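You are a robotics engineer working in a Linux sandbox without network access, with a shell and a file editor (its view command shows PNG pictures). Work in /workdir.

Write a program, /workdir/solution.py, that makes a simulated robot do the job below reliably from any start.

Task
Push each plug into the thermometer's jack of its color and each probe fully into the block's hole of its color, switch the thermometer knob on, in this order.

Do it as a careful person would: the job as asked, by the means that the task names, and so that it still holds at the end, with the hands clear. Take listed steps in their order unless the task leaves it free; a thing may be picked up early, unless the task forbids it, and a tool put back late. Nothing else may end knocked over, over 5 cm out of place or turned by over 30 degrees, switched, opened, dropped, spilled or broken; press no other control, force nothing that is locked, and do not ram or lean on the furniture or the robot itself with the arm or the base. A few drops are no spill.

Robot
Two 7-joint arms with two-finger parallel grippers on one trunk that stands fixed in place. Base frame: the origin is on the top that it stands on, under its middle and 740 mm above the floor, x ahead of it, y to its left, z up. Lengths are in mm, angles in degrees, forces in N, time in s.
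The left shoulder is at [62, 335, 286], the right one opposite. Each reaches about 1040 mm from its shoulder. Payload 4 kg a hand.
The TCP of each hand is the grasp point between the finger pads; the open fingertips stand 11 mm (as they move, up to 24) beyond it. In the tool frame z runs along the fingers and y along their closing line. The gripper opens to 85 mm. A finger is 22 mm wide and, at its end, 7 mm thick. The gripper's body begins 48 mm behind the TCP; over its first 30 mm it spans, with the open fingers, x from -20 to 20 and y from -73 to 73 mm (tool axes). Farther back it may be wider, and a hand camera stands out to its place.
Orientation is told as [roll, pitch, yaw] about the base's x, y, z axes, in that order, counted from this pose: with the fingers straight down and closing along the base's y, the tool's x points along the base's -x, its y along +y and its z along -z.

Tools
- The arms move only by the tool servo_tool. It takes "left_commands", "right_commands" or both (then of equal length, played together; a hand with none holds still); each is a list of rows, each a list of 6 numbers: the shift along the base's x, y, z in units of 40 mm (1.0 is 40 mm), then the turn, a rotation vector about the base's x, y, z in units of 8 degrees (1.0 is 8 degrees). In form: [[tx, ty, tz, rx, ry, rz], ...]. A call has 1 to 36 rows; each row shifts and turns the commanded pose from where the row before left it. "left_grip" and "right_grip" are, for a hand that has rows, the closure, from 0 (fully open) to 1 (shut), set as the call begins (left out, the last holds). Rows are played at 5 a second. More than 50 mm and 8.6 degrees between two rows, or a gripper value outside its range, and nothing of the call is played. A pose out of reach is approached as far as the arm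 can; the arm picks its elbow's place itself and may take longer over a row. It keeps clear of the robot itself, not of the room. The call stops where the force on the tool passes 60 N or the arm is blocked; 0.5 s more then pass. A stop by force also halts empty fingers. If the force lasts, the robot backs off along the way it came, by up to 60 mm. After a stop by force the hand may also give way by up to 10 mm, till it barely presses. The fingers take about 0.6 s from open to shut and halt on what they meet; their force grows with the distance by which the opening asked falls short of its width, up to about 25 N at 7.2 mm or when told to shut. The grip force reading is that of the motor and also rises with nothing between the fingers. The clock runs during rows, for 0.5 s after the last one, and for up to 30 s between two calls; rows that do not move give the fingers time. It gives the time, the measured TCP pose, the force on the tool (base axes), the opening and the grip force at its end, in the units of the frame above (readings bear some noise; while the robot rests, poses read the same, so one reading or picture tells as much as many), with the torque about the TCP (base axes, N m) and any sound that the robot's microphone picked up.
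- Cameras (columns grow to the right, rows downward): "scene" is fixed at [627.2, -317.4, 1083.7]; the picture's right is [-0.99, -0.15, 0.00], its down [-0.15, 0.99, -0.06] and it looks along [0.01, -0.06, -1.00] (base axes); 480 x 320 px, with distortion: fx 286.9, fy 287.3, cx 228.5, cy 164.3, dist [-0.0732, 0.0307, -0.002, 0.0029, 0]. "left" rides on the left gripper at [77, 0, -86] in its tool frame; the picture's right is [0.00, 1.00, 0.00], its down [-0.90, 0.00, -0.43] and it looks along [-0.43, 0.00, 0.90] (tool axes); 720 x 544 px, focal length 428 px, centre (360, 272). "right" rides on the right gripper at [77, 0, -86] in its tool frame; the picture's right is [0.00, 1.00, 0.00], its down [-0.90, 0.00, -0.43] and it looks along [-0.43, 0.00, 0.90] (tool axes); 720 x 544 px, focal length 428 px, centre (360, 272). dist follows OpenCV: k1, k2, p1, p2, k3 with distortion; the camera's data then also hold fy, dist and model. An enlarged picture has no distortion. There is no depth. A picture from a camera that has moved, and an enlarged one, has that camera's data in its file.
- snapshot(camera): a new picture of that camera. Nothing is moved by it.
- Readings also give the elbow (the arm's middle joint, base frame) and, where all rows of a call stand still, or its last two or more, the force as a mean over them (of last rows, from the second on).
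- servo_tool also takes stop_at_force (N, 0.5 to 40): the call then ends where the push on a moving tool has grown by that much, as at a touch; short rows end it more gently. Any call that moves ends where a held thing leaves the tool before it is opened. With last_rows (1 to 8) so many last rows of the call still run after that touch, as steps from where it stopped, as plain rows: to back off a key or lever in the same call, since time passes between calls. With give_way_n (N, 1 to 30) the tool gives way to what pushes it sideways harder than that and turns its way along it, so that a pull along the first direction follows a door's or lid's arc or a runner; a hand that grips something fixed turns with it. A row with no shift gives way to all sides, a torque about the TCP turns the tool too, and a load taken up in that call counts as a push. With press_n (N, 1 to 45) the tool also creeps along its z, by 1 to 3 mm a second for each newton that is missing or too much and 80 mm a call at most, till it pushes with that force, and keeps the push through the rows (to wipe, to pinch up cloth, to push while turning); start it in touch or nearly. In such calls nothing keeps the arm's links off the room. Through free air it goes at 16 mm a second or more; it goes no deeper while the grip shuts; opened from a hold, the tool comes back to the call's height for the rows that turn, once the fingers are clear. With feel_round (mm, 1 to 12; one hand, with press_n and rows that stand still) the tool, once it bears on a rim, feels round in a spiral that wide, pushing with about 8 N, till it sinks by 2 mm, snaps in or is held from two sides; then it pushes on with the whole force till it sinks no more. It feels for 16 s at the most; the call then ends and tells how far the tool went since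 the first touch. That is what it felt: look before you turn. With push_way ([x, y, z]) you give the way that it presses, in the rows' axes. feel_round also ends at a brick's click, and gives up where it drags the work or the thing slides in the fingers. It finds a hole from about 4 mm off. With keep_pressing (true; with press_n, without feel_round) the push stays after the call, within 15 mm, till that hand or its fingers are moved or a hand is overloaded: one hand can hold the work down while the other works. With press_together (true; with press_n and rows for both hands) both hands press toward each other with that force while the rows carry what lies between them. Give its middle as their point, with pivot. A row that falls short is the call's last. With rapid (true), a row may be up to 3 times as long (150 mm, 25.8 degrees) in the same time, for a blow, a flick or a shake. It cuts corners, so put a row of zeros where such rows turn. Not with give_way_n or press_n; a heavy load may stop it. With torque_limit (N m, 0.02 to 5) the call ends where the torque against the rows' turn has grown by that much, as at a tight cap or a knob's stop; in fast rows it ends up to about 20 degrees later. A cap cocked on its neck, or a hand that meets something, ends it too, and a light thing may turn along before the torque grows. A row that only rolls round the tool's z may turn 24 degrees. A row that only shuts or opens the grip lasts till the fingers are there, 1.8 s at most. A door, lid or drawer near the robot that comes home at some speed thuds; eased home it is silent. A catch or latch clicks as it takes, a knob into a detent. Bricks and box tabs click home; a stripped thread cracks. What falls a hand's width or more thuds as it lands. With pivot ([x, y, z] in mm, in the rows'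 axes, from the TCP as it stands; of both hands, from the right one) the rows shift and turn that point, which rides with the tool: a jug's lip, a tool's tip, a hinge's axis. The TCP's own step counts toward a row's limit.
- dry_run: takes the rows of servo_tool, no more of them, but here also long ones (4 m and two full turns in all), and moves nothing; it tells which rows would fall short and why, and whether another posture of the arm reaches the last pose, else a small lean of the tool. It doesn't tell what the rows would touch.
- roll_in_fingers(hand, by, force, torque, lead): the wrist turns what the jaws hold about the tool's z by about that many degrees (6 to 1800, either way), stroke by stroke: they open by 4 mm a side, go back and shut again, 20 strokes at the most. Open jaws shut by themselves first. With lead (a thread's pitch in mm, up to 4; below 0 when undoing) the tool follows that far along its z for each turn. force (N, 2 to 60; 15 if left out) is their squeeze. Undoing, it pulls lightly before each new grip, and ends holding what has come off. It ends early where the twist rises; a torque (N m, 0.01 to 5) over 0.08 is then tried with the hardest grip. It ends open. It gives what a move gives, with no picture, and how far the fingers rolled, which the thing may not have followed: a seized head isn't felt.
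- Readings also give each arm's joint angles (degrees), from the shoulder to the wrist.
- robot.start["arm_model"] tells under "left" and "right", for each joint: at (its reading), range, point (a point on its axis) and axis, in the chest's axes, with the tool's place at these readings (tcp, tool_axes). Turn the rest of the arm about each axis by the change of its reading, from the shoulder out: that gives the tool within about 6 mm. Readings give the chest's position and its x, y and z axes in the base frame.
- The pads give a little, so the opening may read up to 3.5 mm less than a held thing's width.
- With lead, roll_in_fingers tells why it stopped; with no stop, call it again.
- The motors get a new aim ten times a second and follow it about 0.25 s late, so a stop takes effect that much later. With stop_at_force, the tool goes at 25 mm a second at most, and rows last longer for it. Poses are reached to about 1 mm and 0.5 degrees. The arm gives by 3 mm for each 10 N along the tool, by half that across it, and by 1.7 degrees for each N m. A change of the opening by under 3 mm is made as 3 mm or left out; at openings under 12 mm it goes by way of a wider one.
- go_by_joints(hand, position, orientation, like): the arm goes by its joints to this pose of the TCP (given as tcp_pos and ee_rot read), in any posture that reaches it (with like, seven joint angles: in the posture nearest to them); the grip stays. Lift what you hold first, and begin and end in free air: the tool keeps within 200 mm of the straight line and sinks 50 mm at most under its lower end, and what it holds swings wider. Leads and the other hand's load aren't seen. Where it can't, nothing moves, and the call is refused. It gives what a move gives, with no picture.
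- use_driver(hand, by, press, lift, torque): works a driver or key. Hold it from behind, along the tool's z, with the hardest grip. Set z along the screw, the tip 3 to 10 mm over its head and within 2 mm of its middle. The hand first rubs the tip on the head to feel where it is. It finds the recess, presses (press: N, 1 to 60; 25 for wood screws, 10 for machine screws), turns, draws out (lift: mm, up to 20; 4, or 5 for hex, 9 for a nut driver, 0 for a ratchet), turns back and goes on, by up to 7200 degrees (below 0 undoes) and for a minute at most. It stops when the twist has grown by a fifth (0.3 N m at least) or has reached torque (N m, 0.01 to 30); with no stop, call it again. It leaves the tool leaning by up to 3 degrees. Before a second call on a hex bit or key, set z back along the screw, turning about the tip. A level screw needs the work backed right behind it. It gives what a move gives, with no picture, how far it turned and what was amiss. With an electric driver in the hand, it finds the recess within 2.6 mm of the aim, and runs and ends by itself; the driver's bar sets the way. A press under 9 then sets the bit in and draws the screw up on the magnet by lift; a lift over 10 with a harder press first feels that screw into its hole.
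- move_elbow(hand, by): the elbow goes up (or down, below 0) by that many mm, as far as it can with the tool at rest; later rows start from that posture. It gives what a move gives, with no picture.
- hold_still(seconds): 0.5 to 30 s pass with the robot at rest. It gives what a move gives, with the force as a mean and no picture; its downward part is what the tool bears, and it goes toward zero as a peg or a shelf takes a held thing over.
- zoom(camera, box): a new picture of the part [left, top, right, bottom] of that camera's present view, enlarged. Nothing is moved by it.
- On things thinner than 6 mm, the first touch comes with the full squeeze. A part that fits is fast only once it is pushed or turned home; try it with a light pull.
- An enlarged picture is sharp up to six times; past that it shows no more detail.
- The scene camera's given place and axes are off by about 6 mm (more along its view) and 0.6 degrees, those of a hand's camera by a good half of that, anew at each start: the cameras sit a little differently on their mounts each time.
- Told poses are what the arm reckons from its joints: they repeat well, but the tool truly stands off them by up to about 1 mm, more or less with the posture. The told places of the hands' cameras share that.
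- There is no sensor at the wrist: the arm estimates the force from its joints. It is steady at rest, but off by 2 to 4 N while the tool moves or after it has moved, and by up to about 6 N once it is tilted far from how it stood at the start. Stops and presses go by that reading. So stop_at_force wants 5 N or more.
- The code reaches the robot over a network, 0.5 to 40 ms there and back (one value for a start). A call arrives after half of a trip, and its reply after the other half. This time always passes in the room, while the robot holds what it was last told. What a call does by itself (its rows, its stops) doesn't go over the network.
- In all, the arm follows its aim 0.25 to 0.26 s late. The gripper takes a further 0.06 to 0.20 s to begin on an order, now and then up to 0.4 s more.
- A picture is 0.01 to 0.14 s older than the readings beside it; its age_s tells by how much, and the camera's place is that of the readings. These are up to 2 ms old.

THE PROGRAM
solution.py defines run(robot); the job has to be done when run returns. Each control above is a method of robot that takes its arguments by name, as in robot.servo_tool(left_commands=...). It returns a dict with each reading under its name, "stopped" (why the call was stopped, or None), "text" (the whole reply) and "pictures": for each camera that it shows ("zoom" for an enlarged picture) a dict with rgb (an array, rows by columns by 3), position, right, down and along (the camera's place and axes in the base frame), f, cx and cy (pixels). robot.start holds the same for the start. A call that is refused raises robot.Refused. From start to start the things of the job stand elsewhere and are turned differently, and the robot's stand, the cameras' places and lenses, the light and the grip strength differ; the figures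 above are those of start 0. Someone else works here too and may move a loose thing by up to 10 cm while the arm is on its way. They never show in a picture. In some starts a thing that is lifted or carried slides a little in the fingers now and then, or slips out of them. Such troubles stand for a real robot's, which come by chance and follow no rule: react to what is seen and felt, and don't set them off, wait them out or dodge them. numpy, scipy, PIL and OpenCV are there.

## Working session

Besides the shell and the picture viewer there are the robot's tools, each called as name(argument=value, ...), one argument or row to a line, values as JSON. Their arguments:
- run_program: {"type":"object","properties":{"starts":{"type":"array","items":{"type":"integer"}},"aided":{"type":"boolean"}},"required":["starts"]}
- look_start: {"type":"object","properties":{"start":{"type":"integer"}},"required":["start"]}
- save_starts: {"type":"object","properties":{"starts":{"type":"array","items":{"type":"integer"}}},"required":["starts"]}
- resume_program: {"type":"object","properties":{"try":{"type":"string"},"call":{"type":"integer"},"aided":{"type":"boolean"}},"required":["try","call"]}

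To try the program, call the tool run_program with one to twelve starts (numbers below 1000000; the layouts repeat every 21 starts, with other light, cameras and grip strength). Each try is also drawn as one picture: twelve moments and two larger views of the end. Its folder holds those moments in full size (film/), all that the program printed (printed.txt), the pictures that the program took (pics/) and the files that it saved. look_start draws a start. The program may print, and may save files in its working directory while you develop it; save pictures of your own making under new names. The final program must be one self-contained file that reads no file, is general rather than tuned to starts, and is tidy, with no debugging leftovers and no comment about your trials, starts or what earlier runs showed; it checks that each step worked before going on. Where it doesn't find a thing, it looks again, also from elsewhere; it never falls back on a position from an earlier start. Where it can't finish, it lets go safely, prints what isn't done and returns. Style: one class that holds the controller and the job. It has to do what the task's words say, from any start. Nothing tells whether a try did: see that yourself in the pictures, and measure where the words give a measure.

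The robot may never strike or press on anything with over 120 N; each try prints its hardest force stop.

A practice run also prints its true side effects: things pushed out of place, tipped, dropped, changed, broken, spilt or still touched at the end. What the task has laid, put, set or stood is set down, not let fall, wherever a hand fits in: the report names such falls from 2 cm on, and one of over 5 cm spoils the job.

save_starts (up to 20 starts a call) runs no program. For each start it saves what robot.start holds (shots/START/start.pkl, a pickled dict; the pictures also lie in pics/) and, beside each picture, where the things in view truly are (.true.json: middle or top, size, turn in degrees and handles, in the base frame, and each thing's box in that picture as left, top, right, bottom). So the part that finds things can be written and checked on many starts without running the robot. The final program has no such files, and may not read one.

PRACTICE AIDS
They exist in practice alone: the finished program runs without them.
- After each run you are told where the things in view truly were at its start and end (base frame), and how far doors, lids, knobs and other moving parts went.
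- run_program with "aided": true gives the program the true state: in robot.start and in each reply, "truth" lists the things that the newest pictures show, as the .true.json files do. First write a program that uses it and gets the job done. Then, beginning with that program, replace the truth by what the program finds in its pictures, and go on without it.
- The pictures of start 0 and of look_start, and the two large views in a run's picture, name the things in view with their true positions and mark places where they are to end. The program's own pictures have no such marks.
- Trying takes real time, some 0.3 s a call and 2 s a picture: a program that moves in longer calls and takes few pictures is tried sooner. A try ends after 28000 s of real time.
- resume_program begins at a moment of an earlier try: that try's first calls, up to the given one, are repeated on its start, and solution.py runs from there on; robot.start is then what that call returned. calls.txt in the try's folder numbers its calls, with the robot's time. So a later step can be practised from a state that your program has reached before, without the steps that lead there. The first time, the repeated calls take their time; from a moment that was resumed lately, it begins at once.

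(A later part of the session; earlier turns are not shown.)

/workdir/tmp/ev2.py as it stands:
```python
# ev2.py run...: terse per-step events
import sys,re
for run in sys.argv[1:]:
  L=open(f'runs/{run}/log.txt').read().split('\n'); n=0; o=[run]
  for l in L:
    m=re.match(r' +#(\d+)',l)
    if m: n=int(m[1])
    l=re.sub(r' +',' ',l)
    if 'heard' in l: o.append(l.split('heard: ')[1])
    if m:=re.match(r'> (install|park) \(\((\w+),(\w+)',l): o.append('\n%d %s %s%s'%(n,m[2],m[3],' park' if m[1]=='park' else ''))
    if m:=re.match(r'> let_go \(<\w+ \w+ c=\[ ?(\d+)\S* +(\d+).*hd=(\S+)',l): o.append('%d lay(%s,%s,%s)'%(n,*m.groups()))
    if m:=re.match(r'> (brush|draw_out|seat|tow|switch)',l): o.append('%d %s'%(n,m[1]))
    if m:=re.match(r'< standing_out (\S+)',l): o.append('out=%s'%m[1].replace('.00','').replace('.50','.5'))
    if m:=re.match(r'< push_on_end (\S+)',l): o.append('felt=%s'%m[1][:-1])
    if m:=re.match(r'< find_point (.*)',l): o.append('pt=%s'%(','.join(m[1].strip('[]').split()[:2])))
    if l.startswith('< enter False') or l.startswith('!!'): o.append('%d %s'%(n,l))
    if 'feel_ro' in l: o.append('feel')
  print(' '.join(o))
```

```bash
cd /workdir && cat src/a_head.py src/a2_init.py src/e_job.py
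```

```text
"""Plugs five leads into a thermometer, stands their probes in a block and switches it on.

The right arm does the work and finds everything with its hand camera. A plug or probe (a
"part") is gripped from above with the hand leaning toward its cord, so that it can be stood
upright with the hand clear of the work. A part that lies out of reach for that grip is first
fetched and laid down in front of the thermometer. Lengths are in mm and angles in degrees.
"""
from contextlib import suppress
from itertools import product
from types import SimpleNamespace as Record

import cv2
import numpy as np
from scipy.optimize import least_squares
from scipy.spatial.transform import Rotation

UP = np.array([0.0, 0.0, 1.0])


class ThermometerJob:
    # Each colour's hue, its tolerance and its vividness, in log-chroma.
    COLOURS = {"red": (8, 26, 0.62), "yellow": (265, 32, 0.42), "green": (200, 36, 0.50),
               "blue": (132, 28, 0.40), "purple": (70, 32, 0.50)}
    # Blurred against wood, these colours pass through grey and lose so many pixels at an edge.
    THINNING = {"blue": 0.7}
    # The parts: radius and half length of the body, length of the pin or needle, and the
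    # height of the rear end over the rack when the part is home.
    PARTS = {"plug": Record(radius=6.0, half=14.0, pin=14.0, height=28.5),
             "probe": Record(radius=7.0, half=20.0, pin=70.0, height=39.2)}
    # Length of the cone in which a needle ends.
    POINT = 5.0
    # Thermometer and block: height, and reach in front of and behind the row of sockets.
    RACKS = {"plug": Record(top=34.0, front=84.0, back=20.0),
             "probe": Record(top=80.0, front=30.0, back=30.0)}
    RACK_HALF, SOCKET_STEP, DISC_RADIUS = 115.0, 42.0, 14.0
    KNOB_PLACE, KNOB_TOP = (78.0, -52.0), 53.0
    TABLE_DEPTH = 425.0
    # How far apart a lead's ends may be with its cord slack, and how high the parts are carried.
    SLACK_REACH, CARRY_HEIGHT = 270.0, {"plug": 110.0, "probe": 190.0}
    # How far a row lowers a tip that feels its way; a probe tilts in the pads if it lands hard.
    FEELING_STEP = {"plug": 3.0, "probe": 1.2}
    CAMERA = np.array([77.0, 0.0, -86.0])
    # A part that sticks in its socket is rocked through these tilts: away from the hand, and sideways.
    ROCKING = ((1.5, 0), (4, 0), (7, 0), (2, 2.5), (2, -2.5), (-2, 0), (-5, 0), (1.5, 0))

    class Setback(Exception):
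        """A step did not work out and has to be tried afresh."""

    def __init__(self, robot):
        self.robot = robot
        model = robot.start["arm_model"]["right"]
        joints = np.array(model["point"] + [model["tcp"]]) + robot.start["chest position"]
        self.shoulder = np.array([*joints[0, :2], joints[1, 2]])
        self.upper, self.fore, self.hand = np.linalg.norm(np.diff(joints[1::2], axis=0), axis=1)
        self.mount = np.zeros(6)
        self.table, self.span, self.overview = None, None, []
        self.held, self.held_width, self.source, self.upward, self.snapped = None, 0.0, None, None, False
        self.racks, self.loose, self.seated, self.missed = {}, {}, set(), []
        self.read(robot.start)

    # ------------------------------------------------------------------ gripping

    def grip(self, part, lean, twist, slide, roll=0):
        """A grip from above, with the pads' lowest corner just clear of what the part lies on.

        The hand leans toward the cord, is twisted about the vertical and rolled about the part.
        It grips at `slide` from the middle of the body, which may be out on the pin. Twisted by
        a right angle, it grips the body's two ends above the pin, which needs no room beside it;
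        `slide` then sets it off sideways.
        """
        size = self.PARTS[part.kind]
        side = self.unit(UP - part.axis * part.axis[2])
        along = self.turn(side, twist) @ part.axis
        axes = self.leaning(along, self.turn(along, roll) @ side, lean)
        if abs(twist) == 90:
            square, width, leeway, opening = twist, 2 * size.half, 7.0, 2 * size.half + 14
            spot, point = part.centre, np.array([slide, 0, self.finger_reach(width) + 0.55 * size.radius])
        else:
            square, width, leeway = 180 * round(twist / 180), 2 * size.radius if slide > -size.half - 8 else 4.0, 1.2
            skew = np.radians(abs(twist - square))
            opening = width / np.cos(skew) + 20 * np.tan(skew) + (7 if roll else 11)
            cos, sin = np.cos(np.radians(lean)), np.sin(np.radians(lean))
            x = np.clip(lean / 6, -6, 6) if abs(lean) < 50 else np.sign(lean) * 7.5
            depth = size.radius - 0.7 - (opening / 2 + 6) * np.tan(np.radians(abs(roll)))
            spot, point = part.centre + slide * part.axis, np.array([x, 0, 24 + (11 * abs(sin) - x * sin - depth) / cos])
        return Record(lean=lean, twist=twist, square=square, slide=slide, roll=roll, point=point, width=width,
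                      leeway=leeway, opening=opening, spot=spot, pose=(spot - axes @ point, axes))

    def in_tool(self, part, pose):
        return Record(colour=part.colour, kind=part.kind, centre=(part.centre - pose[0]) @ pose[1],
                      axis=part.axis @ pose[1])

    def in_room(self, part, pose):
        return Record(colour=part.colour, kind=part.kind, centre=pose[0] + pose[1] @ part.centre,
                      axis=pose[1] @ part.axis)

    def grip_risk(self, part, grip, views, spare=3):
        """What the fingers would meet besides the part: other parts, and cords in the views."""
        fingers, body = self.hand_balls(grip.opening)
        above = grip.pose[0] + 55 * UP, grip.pose[1]
        if self.posture(grip.pose, 2 * spare) is None or self.posture(above, 2 * spare) is None:
            return None
        grip.room = min(self.clearance(grip.pose, body) - 1,
                        self.clearance((grip.pose[0] + spare * UP, grip.pose[1]), fingers, False) + 2)
        if grip.room < spare:
            return None
        closing = grip.pose[1][:, 1]
        ground = (grip.spot - 3 * UP + np.linspace(-1, 1, 25)[:, None, None] * closing * (grip.opening / 2 + 8)
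                  + np.linspace(-9, 9, 9)[None, :, None] * np.cross(closing, UP))
        risk = self.strain(grip.pose) + sum(25 for miss in self.missed if np.linalg.norm(grip.spot - miss) < 5)
        risk += sum(10 * max(0, 4 - self.rod_distance(ground.reshape(-1, 3), other).min())
                    for name, other in self.loose.items() if name != (part.colour, part.kind))
        for view in views:
            beside = self.outside(view.origin, self.unit(ground - view.origin).reshape(-1, 3), part) > 2
            risk += 250 / len(views) * sum(np.mean(self.sample(view, mask, ground).ravel() * (beside | (name != part.colour)))
                                           for name, mask in view.masks.items())
        return risk

    def choose_grip(self, part, view, final):
        """The best grip for seating a part (`final`) or for merely moving it; None if none."""
        if final:
            slides = (6, 3) if part.kind == "plug" else (7, 0, 12, -7)
            options = [(abs(lean - 33) * 0.8 + abs(twist) * 0.7 + abs(slide - slides[0]) * 0.6, lean, twist, slide)
                       for lean, twist, slide in product((33, 28, 38, 23), (0, -10, 10, -20, 20), slides)]
        else:
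            slides = (0, 6, -6) if part.kind == "plug" else (0, -9, 9, -35, -48, -62)
            options = [(abs(lean) * 0.15 + abs(twist) * 0.6 + abs(slide) * 0.4 + abs(roll) * 2 + flip / 20,
                        lean, twist + flip, slide, roll)
                       for lean, twist, slide, flip, roll in product(
                           (0, -20, 20, -35, 35, -45, -55, 50), (0, -15, 15, -28, 28, -40, 40, -50, 50),
                           slides, (0, 180), (0, -12, 12))
                       if not roll or abs(twist) < 20 and slide > -10]
            options += [(55 + abs(lean) * 0.2 + abs(slide), lean, twist, slide, 0)
                        for lean, twist, slide in product((0, -7, 7, -15, 15, -25, 25), (-90, 90), (0, -6, 6))]
        best = None
        for cost, *option in sorted(options):
            if best and cost >= best.cost:
                break
            grip = self.grip(part, *option)
            risk = self.grip_risk(part, grip, [view])
            if risk is not None and (best is None or cost + risk < best.cost):
                best, grip.cost = grip, cost + risk
        return best

    def inspect(self, name):
        """A close look at a loose part where it was last seen; it is sought if it has gone."""
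        for _ in range(3):
            if name not in self.loose:
                self.sweep([name])
            if name in self.loose:
                view = self.look_at(self.loose[name].centre, 250, 8)
                self.update_racks(view)
                if name in self.note_parts(view, self.COLOURS):
                    return self.loose[name], view
                del self.loose[name]
        raise self.Setback("it is not to be seen")

    def hover(self, part, view, grip):
        """Goes over a part and checks its place from there. Returns the part as it then appears."""
        self.open_to(max(grip.opening, 45))
        self.travel((grip.pose[0] + 55 * UP, grip.pose[1]), self.safe_height())
        views = [view, self.look()]
        flat, guesses = self.fit_lying(views, part, False), [part]
        if flat.misfit > 0.3:
            ray = (view.origin - part.centre) / (view.origin - part.centre)[2]
            guesses += [Record(colour=part.colour, kind=part.kind, centre=part.centre + rise * ray,
                               axis=self.unit(self.heading(self.bearing(part.axis)) + slope * UP))
                        for rise, slope in product((-15, 0, 15, 30, 50), (-0.6, 0, 0.6))]
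        size = self.PARTS[part.kind]
        raised = [fit for fit in (self.fit_lying(views, guess, True) for guess in guesses)
                  if fit.centre[2] > size.radius + size.half * abs(fit.axis[2]) - 2 and fit.misfit < flat.misfit - 0.04]
        found = min([flat] + raised, key=lambda fit: fit.misfit)
        if found.missing > 0.45:
            raise self.Setback("it no longer lies where it was seen")
        return found

    def pick(self, part, grip):
        """Grips a part from just above it and lifts it."""
        self.open_to(grip.opening)
        self.settle((grip.pose[0] + 16 * UP, grip.pose[1]), grip.point)
        if self.lower(19, 8):
            self.shift(0.7 * UP)
        self.play([], rest=4, right_grip=1.0)
        if not grip.width - 2 < self.opening < grip.width + grip.leeway:
            self.missed.append(grip.spot)
            self.open_to(grip.opening)
            self.shift(-55 * self.axes[:, 2])
            raise self.Setback("the fingers did not close on it alone")
        straight = self.grip(part, grip.lean, grip.square, grip.slide, grip.roll)
        self.held = self.in_tool(part, (straight.pose[0] + self.tcp - grip.pose[0], straight.pose[1]))
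        self.held.centre[1], self.held_width = 0.0, grip.width
        self.source, self.upward = part, self.axes[2]
        self.loose.pop((part.colour, part.kind), None)
        self.shift(45 * UP, 12)
        self.check_hold()

    def take(self, name, for_seating):
        """Finds a part and picks it up. Returns whether the grip serves for seating it,
        or None where it cannot be gripped."""
        part, view = self.inspect(name)
        for _ in range(3):
            final = for_seating and self.choose_grip(part, view, True)
            grip = final or self.choose_grip(part, view, False)
            if grip is None:
                return None
            seen, part = part, self.hover(part, view, grip)
            grip = self.grip(part, grip.lean, grip.twist, grip.slide, grip.roll)
            if np.linalg.norm(part.centre - seen.centre) < 6 and self.grip_risk(part, grip, [], 0) is not None:
                self.pick(part, grip)
                return bool(final)
        raise self.Setback("it lies otherwise than it seemed")

    def laying(self, part):
        """The grip in which the hand lays what it holds as `part`, leaning as it did to take it."""
        side = self.unit(np.cross(self.held.axis, self.upward))
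        axes = (np.stack([part.axis, np.cross(part.axis, UP), UP], 1)
                @ np.stack([self.held.axis, side, np.cross(side, self.held.axis)]))
        return Record(pose=(part.centre - axes @ self.held.centre, axes), opening=self.held_width + 14,
                      spot=part.centre + (20 * UP - self.held.centre) @ self.held.axis * part.axis)

    def lying(self, point, axis):
        """The held part as it would lie on the table at a point."""
        return Record(colour=self.held.colour, kind=self.held.kind, axis=axis,
                      centre=point * (1, 1, 0) + self.PARTS[self.held.kind].radius * UP)

    def spots_in_front(self):
        """Places before the thermometer for an end of a loose lead, each with its cost."""
        source = self.source.centre + 60 * self.source.axis
        cord = self.bearing(source - self.table_point(0, 60))
        for along, inward, yaw in product(range(-200, 181, 20), range(50, 111, 10), range(-15, 196, 15)):
            part = self.lying(self.table_point(along, inward), self.heading(self.table.yaw + yaw))
            yield (0.5 * abs(self.wrap(self.table.yaw + yaw - cord)) + 0.12 * np.linalg.norm(part.centre - source)
                   + max(0, 50 - np.linalg.norm(part.centre - self.source.centre))), part

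    def spots_around(self):
        """Places for a plugged lead's probe from which its cord runs straight to its plug and
        passes in front of the empty jacks, each with its cost."""
        meter = self.racks["plug"]
        jack = self.socket(meter, self.held.colour)
        empty = [self.socket(meter, colour) - jack for colour in meter.order if (colour, "plug") not in self.seated]
        waiting = [part.centre - meter.centre for part in self.loose.values() if (part.colour, "plug") not in self.seated]
        for direction, distance, skew in product(range(-195, 16, 5), range(290, 149, -20), (0, -25, 25, -50, 50)):
            way = self.heading(meter.yaw + direction)
            part = self.lying(jack + distance * way, self.turn(UP, skew) @ -way)
            along = (part.centre - self.table.front) @ self.table.along
            if self.span[0] < along < self.span[1] and not any(
                    other @ way > 0 and np.linalg.norm(other) * -np.sin(np.radians(direction)) < 18 for other in empty):
                yield 0.3 * (290 - distance) + 0.5 * abs(skew) + 8 * sum(other @ way > 0 for other in waiting), part

    def raise_cord(self, axes):
        """Holds a probe high over its plug, so that its cord comes off whatever it lies on."""
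        jack = self.socket(self.racks["plug"], self.held.colour) + 40 * UP
        toward = self.unit((self.shoulder - jack) * (1, 1, 0))
        for slant, turned in product(np.radians((12, 25, 40)), (axes, self.axes)):
< truncated lines 255-395 >
...         if kind == "probe" and not farther:
                self.flop()
            first = self.look()
            if kind in self.update_racks(first):
                break
        hole, brushed = self.socket(self.racks[kind], colour), 0
        for chance in range(5, -1, -1):
            back = self.approach_side(hole)
            offset = 7 * np.cross(UP, back) + 5 * back if kind == "probe" else -4 * back
            self.travel(self.upright(hole + 24 * UP + offset, back), self.tcp[2])
            second = self.look()
            seen = self.find_hole(second, colour, hole, 7 if kind == "plug" else 3)
            hole = hole if seen is None else seen
            before, part = self.tip(self.held), self.fit_held(first, second, hole)
            if part.misfit > 250:
                raise self.Setback("it does not sit well in the fingers")
            self.held = self.in_tool(part, second.tool)
            if chance and np.linalg.norm(np.cross(self.tip(self.held) - before, self.held.axis)) > 5:
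                continue
            if not brushing and brushed < 2 and self.cord_near(second, colour, hole):
                brushing = 12 if kind == "plug" else 14 + 8 * brushed
            self.touch_top(hole, back, (1, -1) if brushing else (-1,))
            if not (brushing and chance):
                break
            self.brush(hole, back, brushing)
            brushing, brushed = 0, brushed + 1
        return hole, back, second

    def sight_point(self, hole, back, view):
        """Checks a held probe's point against its hole, close up, and corrects its tilt in the pads."""
        self.settle(self.upright(hole + 3.5 * UP - 5.8 * np.cross(UP, back), back), self.tip(self.held))
        view = self.look_closely(view, self.tip(self.held))
        part = self.in_room(self.held, view.tool)
        step, seen = self.find_point(view, part), self.find_hole(view, part.colour, hole, 2.4)
        if step is not None:
            part.axis = self.unit(part.centre - self.tip(part) - step - (0 if seen is None else hole - seen))
            self.held = self.in_tool(part, view.tool)

    def enter(self, hole, back, view):
        """Lowers the held part's tip into the hole. True if it went in."""
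        kind = self.held.kind
        inside = -3.5 if kind == "plug" else -6.5
        for _ in range(3):
            if kind == "probe":
                self.sight_point(hole, back, view)
            self.settle(self.upright(hole + 4 * UP, back), self.tip(self.held))
            height = self.tip_height(hole)
            if not self.lower(height + 9, height - 3, self.FEELING_STEP[kind]) or self.tip_height(hole) < inside:
                return True
            if kind == "plug":
                rim = self.tcp[2]
                self.play([], rest=3, press_n=10, feel_round=4, push_way=[0, 0, -1])
                self.check_hold()
                return self.tip_height(hole) < inside and rim - self.tcp[2] > 2.5
            self.shift((3.5 - self.tip_height(hole)) * UP)
        return False

    def press_home(self, hole, force, unloaded):
        """Presses the held part down, yielding to side forces, and rocks it while it sticks."""
        pin, share = self.PARTS[self.held.kind].pin, 1.0 if self.held.kind == "plug" else 0.5
        if self.tip_height(hole) > 12 - pin:
            self.shift(-(self.tip_height(hole) + pin - 6) * UP, 4, stop_at_force=12)
        ahead = self.unit(self.axes[:, 2] * (1, 1, 0))
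        tilts = [share * (pitch * np.cross(UP, ahead) + roll * ahead) for pitch, roll in self.ROCKING]
        rocked = np.zeros(3)
        for _ in range(16):
            spin = Rotation.from_rotvec(tilts[0] - rocked, degrees=True).as_matrix()
            give = np.clip((self.force - unloaded) * (0.4, 0.4, 0), -1.5, 1.5)
            pose, rocked, height = (hole + spin @ (self.tcp - hole) + give, spin @ self.axes), tilts[0], self.tcp[2]
            self.play(self.between((self.tcp, self.axes), pose, np.zeros(3), 2, 1.5), rest=5,
                      press_n=force + unloaded[2], push_way=[0, 0, -1])
            self.check_hold()
            if self.force[2] - unloaded[2] < 0.7 * force or self.snapped and height - self.tcp[2] > 2:
                continue
            if self.snapped or len(tilts) == 1 or self.tip_height(hole) < -pin - 4:
                break
            tilts.pop(0)
        self.ease_off()

    def push_on_end(self, colour, kind, back, out, force):
        """Presses on a part's rear end with the fingertips on either side of its cord, and returns
        how far it then stands proud. Unlike a grip, this leaves it free to line up with its socket.
        """
        size, corner = self.PARTS[kind], np.array([-11.0, 0.0, 24.0])
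        end = self.socket(self.racks[kind], colour) + size.height * UP
        poses = [(end + (out + 5) * UP - 5 * back - axes @ corner, axes)
                 for axes in (self.leaning(UP, back, lean) for lean in (10, 18, 26))]
        tcp, axes = next((pose for pose in poses if self.posture(pose, 6) is not None), poses[-1])
        self.move((tcp + 35 * back, axes), right_grip=1 - (1.3 * size.radius + 1.4) / 85)
        self.settle((tcp, axes), corner)
        touched, out = self.lower(out + 9, 2), None
        if touched:
            self.play([], rest=12, press_n=force, push_way=[0, 0, -1])
            self.ease_off()
            out = (self.tcp + self.axes @ corner - end)[2] if self.opening < 2 * size.radius - 0.7 else None
        self.shift(5 * UP)
        self.open_to(2 * size.radius + 13)
        self.shift(-45 * self.axes[:, 2] + 10 * UP)
        return out

    def finish(self, hole, back):
        """Lets go of the part in its socket, presses on its end and feels whether it is home.

        Returns True with the hand clear, or False with the part in the hand, to be drawn out.
        """
        held, axes, (colour, kind) = self.held, self.axes, (self.held.colour, self.held.kind)
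        home = self.tcp - (self.tip_height(hole) + self.PARTS[kind].pin) * UP
        self.held = None
        self.seated.add((colour, kind))
        self.open_to(self.held_width + 13)
        self.shift(10 * UP)
        self.shift(-45 * self.axes[:, 2])
        for force in (10 if self.snapped else 20, 25, 40):
            view = self.look()
            self.update_racks(view)
            seen = self.standing_out(view, colour, kind)
            if seen is None and not self.snapped:
                self.seated.remove((colour, kind))
                raise self.Setback("it did not stay in its socket")
            out = self.push_on_end(colour, kind, back, max(seen or 0, 2), force)
            if out is not None and out < 1.4:
                return True
        # A plug that has snapped in holds harder than the thermometer weighs.
        if self.snapped and (kind == "plug" or out is None):
            print(f"The {colour} {kind} has snapped in but may stand proud.")
            return True
        home = home + self.socket(self.racks[kind], colour) - hole + (out or seen or 0) * UP
        self.move((home + 10 * UP - 45 * axes[:, 2], axes))
        self.settle((home, axes), np.zeros(3))
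        self.play([], rest=4, right_grip=1.0)
        self.held = held
        self.seated.remove((colour, kind))
        return False

    def draw_out(self, hole, unloaded):
        """Lifts the held part out of its socket, and rocks it free where the rack comes along."""
        self.ease_off()
        ahead = self.unit(self.axes[:, 2] * (1, 1, 0))
        for tilt in (2 * ahead, -4 * ahead, 2 * ahead + 2 * np.cross(UP, ahead), -4 * np.cross(UP, ahead), None):
            while self.tip_height(hole) < 25:
                low = self.tcp[2]
                self.shift((10 if self.tip_height(hole) < 0 else 28 - self.tip_height(hole)) * UP, 4, give_way_n=4)
                self.check_hold()
                if self.force[2] < unloaded[2] - 5.5 or self.tcp[2] < low + 1:
                    break
            else:
                return
            self.shift((low - self.tcp[2]) * UP, 3, stop_at_force=20)
            if tilt is not None:
                spin = Rotation.from_rotvec(tilt, degrees=True).as_matrix()
                self.move((hole + spin @ (self.tcp - hole), spin @ self.axes))
        self.held = None
        self.open_to(self.held_width + 13)
        self.shift(-45 * self.axes[:, 2] + 10 * UP)
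        raise self.Setback("it sticks in its socket")

    def seat(self):
        """Stands the held part over its socket, pushes it home and lets go of it."""
        colour, kind = self.held.colour, self.held.kind
        for brushing in (0, 0, 12, 12) if kind == "plug" else (0, 16, 22, 28, 20, 28):
            hole, back, view = self.aim(brushing)
            self.snapped, unloaded = False, self.force
            if self.enter(hole, back, view):
                self.press_home(hole, 16, unloaded)
                out = 0 if self.snapped else self.standing_out(self.look(), colour, kind)
                if out is not None and out < min(self.PARTS[kind].pin - 4, 20) and self.finish(hole, back):
                    return
            self.draw_out(hole, unloaded)
        raise self.Setback("it does not go home")

    def install(self, name):
        """Seats one part, after laying it down in a better place where that is needed."""
        self.open_to(85)
        self.sweep([name])
        for _ in range(4):
            final = self.take(name, True)
            if final:
                return self.seat()
            if final is None:
                self.tow(name)
            else:
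                self.lay_down()
        raise self.Setback("it does not come to lie well")

    def park(self, name):
        """Lays a plugged lead's probe so that its cord is out of the way of the leads to come.

        A cord that ran behind another jack would end up linked with that lead.
        """
        self.open_to(85)
        self.sweep([name], 2)
        jack = self.socket(self.racks["plug"], name[0])
        # From the left, a cord's own bend takes it into the gap behind the jacks.
        if name in self.loose and (self.loose[name].centre - jack) @ self.table.along < -200:
            return
        if self.take(name, False) is not None:
            self.lay_down()

    def recover(self):
        """After a setback, lays down what the hand still holds."""
        if self.held and self.opening > 0.6 * self.held_width:
            try:
                self.lay_down()
            except self.Setback:
                self.lower(self.tcp[2], 5)
                self.open_to(45)
                self.shift(-30 * self.axes[:, 2] + 45 * UP)
        self.held = None

    def attempt(self, step, name):
        """Runs a step on a part, a second time after a setback."""
        for _ in range(2):
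            try:
                return step(name)
            except self.Setback as trouble:
                print(f"The {name[0]} {name[1]}: {trouble}.")
                self.recover()

    def install_all(self, kind, colours):
        """Seats the parts of a kind in turn. One that fails waits till the others are done."""
        names = {(colour, kind) for colour in colours}
        for colour in 3 * colours:
            if (colour, kind) not in self.seated:
                self.attempt(self.install, (colour, kind))
                if kind == "plug" and (colour, kind) in self.seated and names - self.seated:
                    self.attempt(self.park, (colour, "probe"))
        if names - self.seated:
            raise self.Setback(f"not every {kind} could be seated")

    def lead_order(self):
        """The colours, side by side and from the thermometer outward, so that no cord is drawn
        over a plug that still lies on the table."""
        meter = self.racks["plug"]
        self.sweep([(colour, "plug") for colour in meter.order])
        known = [(thing.centre - self.table.front) @ self.table.along for thing in [*self.loose.values(), meter]]
        self.span = min(*known, known[-1] - 200) - 30, max(*known, known[-1] + 200) + 30
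        along = {colour: (part.centre - meter.centre) @ self.table.along
                 for kind in ("probe", "plug") for (colour, other), part in self.loose.items() if other == kind}
        return sorted(meter.order, key=lambda colour: (along.get(colour, np.inf) > 0, abs(along.get(colour, np.inf))))

    # ------------------------------------------------------------------ the knob

    def find_knob(self):
        """The knob's top, and how far it is turned from ON, by the white mark on its bar."""
        meter = self.racks["plug"]
        view = self.look_at(self.on_rack(meter, *self.KNOB_PLACE), 230, 10)
        self.update_racks(view)
        meter = self.racks["plug"]
        top = self.on_rack(meter, *self.KNOB_PLACE) + (self.KNOB_TOP - meter.top) * UP
        centres = self.plane_grid(top, 3, 0.5).reshape(-1, 1, 3)
        best = (0.0,)
        for angle in range(-30, 121):
            along, across = self.heading(meter.yaw + angle), self.heading(meter.yaw + angle + 90)
            line = centres + np.outer(np.arange(3, 12.5), along)
            mark, left, right = (self.sample(view, view.shade, line + side * across) for side in (0, 3, -3))
            contrast = np.minimum(mark - np.maximum(left, right), 1.5).mean(1)
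            best = max(best, (contrast.max(), angle, *centres[contrast.argmax(), 0]))
        if best[0] < 0.3:
            raise self.Setback("the knob's mark is not to be seen")
        return top, best[1]

    def switch_on(self):
        """Turns the knob by its bar till its mark points at ON."""
        for _ in range(4):
            self.open_to(85)
            top, angle = self.find_knob()
            if abs(angle) < 10:
                return
            self.open_to(30)
            for flip in (0, 180):
                poses = [(top + 17 * UP, self.leaning(self.heading(self.racks["plug"].yaw + flip + now), UP, 0))
                         for now in (angle, -4)]
                if all(self.posture(pose, 10) is not None for pose in poses):
                    break
            self.travel((poses[0][0] + 45 * UP, poses[0][1]), self.safe_height())
            self.settle((poses[0][0] + 14 * UP, poses[0][1]), np.zeros(3))
            if not self.lower(14, 14):
                self.play([], rest=4, right_grip=1.0)
                self.play(self.between((self.tcp, self.axes), poses[1], np.zeros(3), 20, 4), torque_limit=0.5)
                self.open_to(30)
            self.shift(70 * UP)
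        raise self.Setback("the knob does not turn to ON")

    def run(self):
        self.robot.go_by_joints(hand="left", position=[150, 20, 420], orientation=[0, 0, -30],
                                like=[70, 0, 0, 100, 0, 80, 120])
        self.survey()
        order = self.lead_order()
        self.install_all("plug", order)
        self.install_all("probe", order[::-1])
        self.switch_on()
        self.go_home()


def run(robot):
    ThermometerJob(robot).run()
```

resume_program(
  try="023_start7",
  call=357,
  aided=true,
)

```text
start 7: the program ran to its end; ended at 1209 s after 356 calls; force stops 0; side effects: none; picture: runs/026_start7/film.png
truly, at the start (base frame, mm): red lead middle [890.0, -477.0, 2.0]; red plug middle [813.0, -578.0, 6.0], turned -47.0 degrees; red probe middle [758.0, -569.0, 7.0], turned -47.0 degrees; yellow lead middle [881.0, -359.0, 2.0]; yellow plug middle [809.0, -457.0, 6.0], turned -48.0 degrees; yellow probe middle [756.0, -448.0, 7.0], turned -48.0 degrees; green lead middle [538.0, -36.0, 2.0]; green plug middle [505.0, -158.0, 6.0], turned -25.0 degrees; green probe middle [452.0, -171.0, 7.0], turned -25.0 degrees; blue lead middle [916.0, -542.0, 2.0]; blue plug middle [854.0, -652.0, 6.0], turned -39.0 degrees; blue probe middle [799.0, -651.0, 7.0], turned -39.0 degrees; purple lead middle [573.0, -157.0, 2.0]; purple plug middle [508.0, -266.0, 6.0], turned -40.0 degrees; purple probe middle [454.0, -265.0, 7.0], turned -40.0 degrees; thermometer knob middle [653.0, -453.0, 43.0], turned to 0.0 degrees (shut 0.0, open 90.0)
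truly, at the end (base frame, mm): red lead middle [660.0, -306.0, 106.0]; red plug middle [550.0, -314.0, 49.0], turned -49.0 degrees; red probe middle [634.0, -225.0, 70.0], turned -56.0 degrees; yellow lead middle [649.0, -296.0, 100.0]; yellow plug middle [584.0, -340.0, 46.0], turned -48.0 degrees; yellow probe middle [664.0, -254.0, 70.0], turned -104.0 degrees; green lead middle [635.0, -260.0, 102.0]; green plug middle [617.0, -365.0, 46.0], turned -40.0 degrees; green probe middle [695.0, -283.0, 70.0], turned -69.0 degrees; blue lead middle [732.0, -308.0, 90.0]; blue plug middle [651.0, -390.0, 46.0], turned -28.0 degrees; blue probe middle [725.0, -312.0, 92.0], turned -70.0 degrees; purple lead middle [665.0, -344.0, 96.0]; purple plug middle [684.0, -416.0, 46.0], turned -32.0 degrees; purple probe middle [756.0, -340.0, 70.0], turned -16.0 degrees; thermometer knob middle [648.0, -453.0, 43.0], turned to 0.0 degrees (shut 0.0, open 90.0)
truly, parts that move: thermometer knob turns from 0 (shut) to 90 (open) degrees: 0 at the start, 0 to 0 on the way, 0 at the end
The blue probe: it sticks in its socket.
The blue probe: it is not to be seen.
The blue probe: it is not to be seen.
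The blue probe: it is not to be seen.
The blue probe: it is not to be seen.
The blue probe: it is not to be seen.
ENDED Setback('not every probe could be seated')
real 709 s
```

```bash
cd /workdir && sed -n 185,345p src/e_job.py
```

```text
            along = (part.centre - self.table.front) @ self.table.along
            if self.span[0] < along < self.span[1] and not any(
                    other @ way > 0 and np.linalg.norm(other) * -np.sin(np.radians(direction)) < 18 for other in empty):
                yield 0.3 * (290 - distance) + 0.5 * abs(skew) + 8 * sum(other @ way > 0 for other in waiting), part

    def raise_cord(self, axes):
        """Holds a probe high over its plug, so that its cord comes off whatever it lies on."""
        jack = self.socket(self.racks["plug"], self.held.colour) + 40 * UP
        toward = self.unit((self.shoulder - jack) * (1, 1, 0))
        for slant, turned in product(np.radians((12, 25, 40)), (axes, self.axes)):
            end = jack + self.SLACK_REACH * (np.cos(slant) * UP + np.sin(slant) * toward)
            pose = end - turned @ (self.held.centre + 30 * self.held.axis), turned
            if self.posture(pose, 10) is not None and self.route(pose, self.CARRY_HEIGHT["probe"]):
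                return self.travel(pose, self.CARRY_HEIGHT["probe"])

    def lay_down(self):
        """Lays the held part on a free spot of the table, where it can be gripped for seating."""
        size, height = self.PARTS[self.held.kind], self.CARRY_HEIGHT[self.held.kind]
        plugged = (self.held.colour, "plug") in self.seated
        spots = [(400, 0, self.source)]
        for cost, part in self.spots_around() if plugged else self.spots_in_front():
            line = part.centre + np.outer(np.linspace(-size.half - size.pin, size.half + 35, 12), part.axis)
            inward = (line - self.table.front) @ self.table.inward
            edge = min(inward.min() + size.pin / 3, inward[int(size.pin / 14):].min())
            if edge > 25 and not any(self.within(rack, line, 22).any() for rack in self.racks.values()):
                crowd = sum(max(0, 35 - self.rod_distance(line, other).min()) for other in self.loose.values())
                spots.append((cost + 2 * crowd + max(0, 55 - edge), len(spots), part))
        best = None
        for cost, _, part in sorted(spots):
            if best and cost >= best[0]:
                break
            laying = self.laying(part)
            risks = [self.grip_risk(part, laying, self.overview)]
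            if risks[0] is None:
                continue
            for angle in (-20, 0, 20):
                turned = Record(**{**vars(part), "axis": self.turn(UP, angle) @ part.axis})
                grip = self.grip(turned, 28, 0, 6)
                risk = self.grip_risk(turned, grip, self.overview)
                risks.append(500 if risk is None else risk + 6 * max(0, 12 - grip.room))
            cost, above = cost + np.mean(risks), (laying.pose[0] + 30 * UP, laying.pose[1])
            if (best is None or cost < best[0]) and self.route(above, height):
                best = cost, part, above
        if best is None:
            raise self.Setback("there is no free spot to lay it down")
        _, part, above = best
        if plugged:
            self.raise_cord(above[1])
        self.travel(above, height)
        self.let_go(part)

    def let_go(self, part):
        """Lowers the held part on to the table, to lie as `part`, and draws the hand away."""
        height = self.in_room(self.held, (self.tcp, self.axes)).centre[2] - part.centre[2]
        self.lower(height + 6, height - 8)
        self.loose[part.colour, part.kind], self.held = part, None
        self.open_to(self.held_width + 14)
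        self.shift(-30 * self.axes[:, 2] + 45 * UP)

    def tow(self, name):
        """Draws a lead whose one end is out of reach toward the robot by its other end."""
        other = name[0], "plug" if name[1] == "probe" else "probe"
        if other in self.seated or self.take(other, False) is None:
            raise self.Setback("there is no way to grip it")
        self.lay_down()
        self.loose.pop(name, None)

    # ------------------------------------------------------------------ seating

    def tip(self, part):
        size = self.PARTS[part.kind]
        return part.centre - (size.half + size.pin) * part.axis

    def tip_height(self, hole):
        return (self.tcp + self.axes @ self.tip(self.held))[2] - hole[2]

    def upright(self, point, back):
        """The pose that stands the held part upright, tip at a point, with the hand toward `back`."""
        side = self.unit(np.cross((0, 1, 0), self.held.axis))
        axes = (np.stack([UP, back, np.cross(UP, back)], 1)
                @ np.stack([self.held.axis, side, np.cross(self.held.axis, side)]))
        return point - axes @ self.tip(self.held), axes

    def approach_side(self, hole):
        """The level direction from which the hand best comes to a socket."""
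        balls = np.vstack(self.hand_balls(2 * self.PARTS[self.held.kind].radius + 12))
        options = []
        for swing in range(-40, 61, 10):
            back = self.heading(self.racks[self.held.kind].yaw - 90 + swing)
            poses = [self.upright(hole + offset, back) for offset in
                     (-self.PARTS[self.held.kind].pin * UP, 30 * UP, 60 * UP + 60 * back)]
            gap = self.clearance((poses[0][0] + 2 * UP, poses[0][1]), balls)
            if gap > -3 and all(self.posture(pose, 10) is not None for pose in poses):
                options.append((abs(swing) + 12 * max(0, 3 - gap), swing, back))
        if not options:
            raise self.Setback("the hand cannot come to its socket")
        return min(options)[2]

    def touch_top(self, hole, back, sides):
        """Feels for the rack's top beside a hole, and corrects the held part's place by it.

        What a picture leaves open is the distance, so the part is shifted along the line of sight.
        """
        heights = []
        for side in sides:
            self.move(self.upright(hole + 11 * UP + 6.5 * side * np.cross(UP, back), back), about=self.tip(self.held))
            unloaded = self.force[2]
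            if not self.lower(26, 5, self.FEELING_STEP[self.held.kind]):
                raise self.Setback("its tip does not meet the socket")
            heights.append(self.tip_height(hole) + 0.15 * (self.force[2] - unloaded))
            self.shift(5 * UP)
        sight = self.unit(self.tip(self.held) - self.CAMERA)
        self.held.centre = self.held.centre - sight * min(heights) / (self.axes @ sight)[2]

    def brush(self, hole, back, radius):
        """Pushes cords away from a hole with the held part's tip, in a spiral just over the top."""
        tcp, axes = self.upright(hole + 0.8 * UP, back)
        self.settle((tcp, axes), self.tip(self.held))
        turns = np.linspace(0, 3, 46)
        spiral = np.minimum(turns / 2, 1)[:, None] * radius * self.heading(self.bearing(back) + 360 * turns)
        self.play([(tcp + offset, axes) for offset in spiral])
        self.shift(15 * UP)

    def flop(self):
        """Rolls the wrist over and back, so that a held probe's cord hangs away from the empty holes."""
        order = self.racks["probe"].order
        slot = order.index(self.held.colour)
        crowd = sum(1 / (other - slot) for other, colour in enumerate(order)
                    if other != slot and (colour, "probe") not in self.seated)
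        start, side = (self.tcp, self.axes), 1 if crowd < 0.01 * (slot - 2) else -1
        for angle in (90, 75, 60):
            rolled = self.tcp, self.turn(self.axes[:, 2], side * angle) @ self.axes
            if self.posture(rolled, 6) is not None:
                self.move(rolled, rest=4)
                self.move(start, rest=1)
                return self.check_hold()

    def aim(self, brushing):
        """Brings the held part's tip over its socket. Returns the socket, the hand's side and a view.

        Cords are first brushed off the socket if `brushing`, a radius, says so or one shows there.
        """
        colour, kind = self.held.colour, self.held.kind
        for farther in (0, 50):
            hole = self.socket(self.racks[kind], colour)
            back = self.approach_side(hole)
            poses = [self.upright(hole + (55 + farther / 2) * UP + distance * back, back)
                     for distance in range((90 if kind == "plug" else 145) + farther, 40, -15)]
            self.travel(next((pose for pose in poses if self.posture(pose, 10) is not None), poses[-1]),
                        self.CARRY_HEIGHT[kind])
            if kind == "probe" and not farther:
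                self.flop()
            first = self.look()
            if kind in self.update_racks(first):
                break
        hole, brushed = self.socket(self.racks[kind], colour), 0
        for chance in range(5, -1, -1):
            back = self.approach_side(hole)
            offset = 7 * np.cross(UP, back) + 5 * back if kind == "probe" else -4 * back
            self.travel(self.upright(hole + 24 * UP + offset, back), self.tcp[2])
            second = self.look()
```

```bash
cd /workdir && python3 tmp/ev2.py 026_start7; cat tmp/ov.py | head -40; cat tmp/pv.py
```

```text
026_start7 
0 blue probe 15 seat pt=0.,-0.4 snap out=1 felt=3.0 out=3.5 felt=2.7 out=3.5 felt=2.3 70 draw_out 87 !! draw_out it sticks in its socket 
87 blue probe 100 !! inspect it is not to be seen 
100 red probe 113 seat pt=-0.6,-0.2 snap out=-2 felt=0.4 
145 yellow probe 158 seat pt=0.2,-0.6 out=2 out=4 snap felt=0.5 
197 green probe 213 seat 225 brush pt=0.,-1. snap out=-1.5 felt=0.4 
258 purple probe 271 seat pt=0.2,-0.8 snap out=0 felt=0.8 
304 blue probe 317 !! inspect it is not to be seen 
317 blue probe 330 !! inspect it is not to be seen 
330 blue probe 343 !! inspect it is not to be seen 
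343 blue probe 356 !! inspect it is not to be seen
# ov.py scale cols pattern run...: rectified first picture after each log line matching pattern ('END' = last picture)
from rp import *
box=[a for a in sys.argv if a.startswith('box=')]; sys.argv=[a for a in sys.argv if a not in box]
u0,u1,w0,w1,z=map(int,box[0][4:].split(',')) if box else (-330,300,-200,170,0)
scale,cols,pat=float(sys.argv[1]),int(sys.argv[2]),sys.argv[3]; ims=[]
for run in sys.argv[4:]:
  L=open(f'runs/{run}/log.txt').read().split('\n')
  k=max(i for i,l in enumerate(L) if 'snapshot' in l); L.insert(k,'END')
  for i,l in enumerate(L):
    if re.match(pat,l):
        n=next(int(re.match(r' +#(\d+)',k)[1]) for k in L[i:] if 'snapshot' in k)
        j,v=at(run,n); c=j.racks['plug'].centre+z*UP
        u,w=np.meshgrid(np.arange(u0,u1,1/scale),np.arange(w1,w0,-1/scale))
        g=c+u[...,None]*U+w[...,None]*V
        im=cv2.convertScaleAbs(j.sample(v,v.raw,g)[:,:,::-1].copy(),alpha=1.35); cv2.putText(im,f'{run[9:]}:{n} '+re.sub(r'\W+',' ',l),(3,12),0,0.45,(0,255,255),1); ims.append(im)
out(ims,cols)
# pv.py run scale cols n1 n2 ... [crop=x0,y0,x1,y1]: montage of my pictures by my call number
import sys,glob,cv2,numpy as np,os
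def pic(run,n):
    st=sorted(glob.glob(f'runs/{run}/state_*.pkl'),key=lambda s:int(s.split('_')[-1][:-4]))
    ps=sorted([p for p in glob.glob(f'runs/{run}/pics/*_right.png')+glob.glob(f'runs/{run}/pics/*_zoom.png') if not os.path.basename(p).startswith('000_')],key=lambda s:int(os.path.basename(s).split('_')[0]))
    k=max(i for i,s in enumerate(st) if int(s.split('_')[-1][:-4])<=int(n)); return ps[k-len(st)]
if __name__=='__main__':
    a=sys.argv[1:]; crop=[x for x in a if x.startswith('crop=')]; a=[x for x in a if x not in crop]
    run,scale,cols=a[0],float(a[1]),int(a[2]); ims=[]
    if os.path.exists('tmp/a.png'): os.remove('tmp/a.png')
    for n in a[3:]:
        if ':' in n: run,n=n.split(':')
        im=cv2.imread(pic(run,n))
        if crop: x0,y0,x1,y1=map(int,crop[0][5:].split(',')); im=im[y0:y1,x0:x1]
        im=cv2.resize((255*(im/255.)**0.8).astype(np.uint8),None,fx=scale,fy=scale,interpolation=cv2.INTER_AREA if scale<1 else cv2.INTER_CUBIC)
        cv2.putText(im,f'{run[4:]}:{n}',(3,12),0,0.45,(0,255,255),1); ims.append(im)
    while len(ims)%cols: ims.append(ims[0]*0)
    cv2.imwrite('tmp/a.png',np.vstack([np.hstack(ims[i:i+cols]) for i in range(0,len(ims),cols)]))
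```

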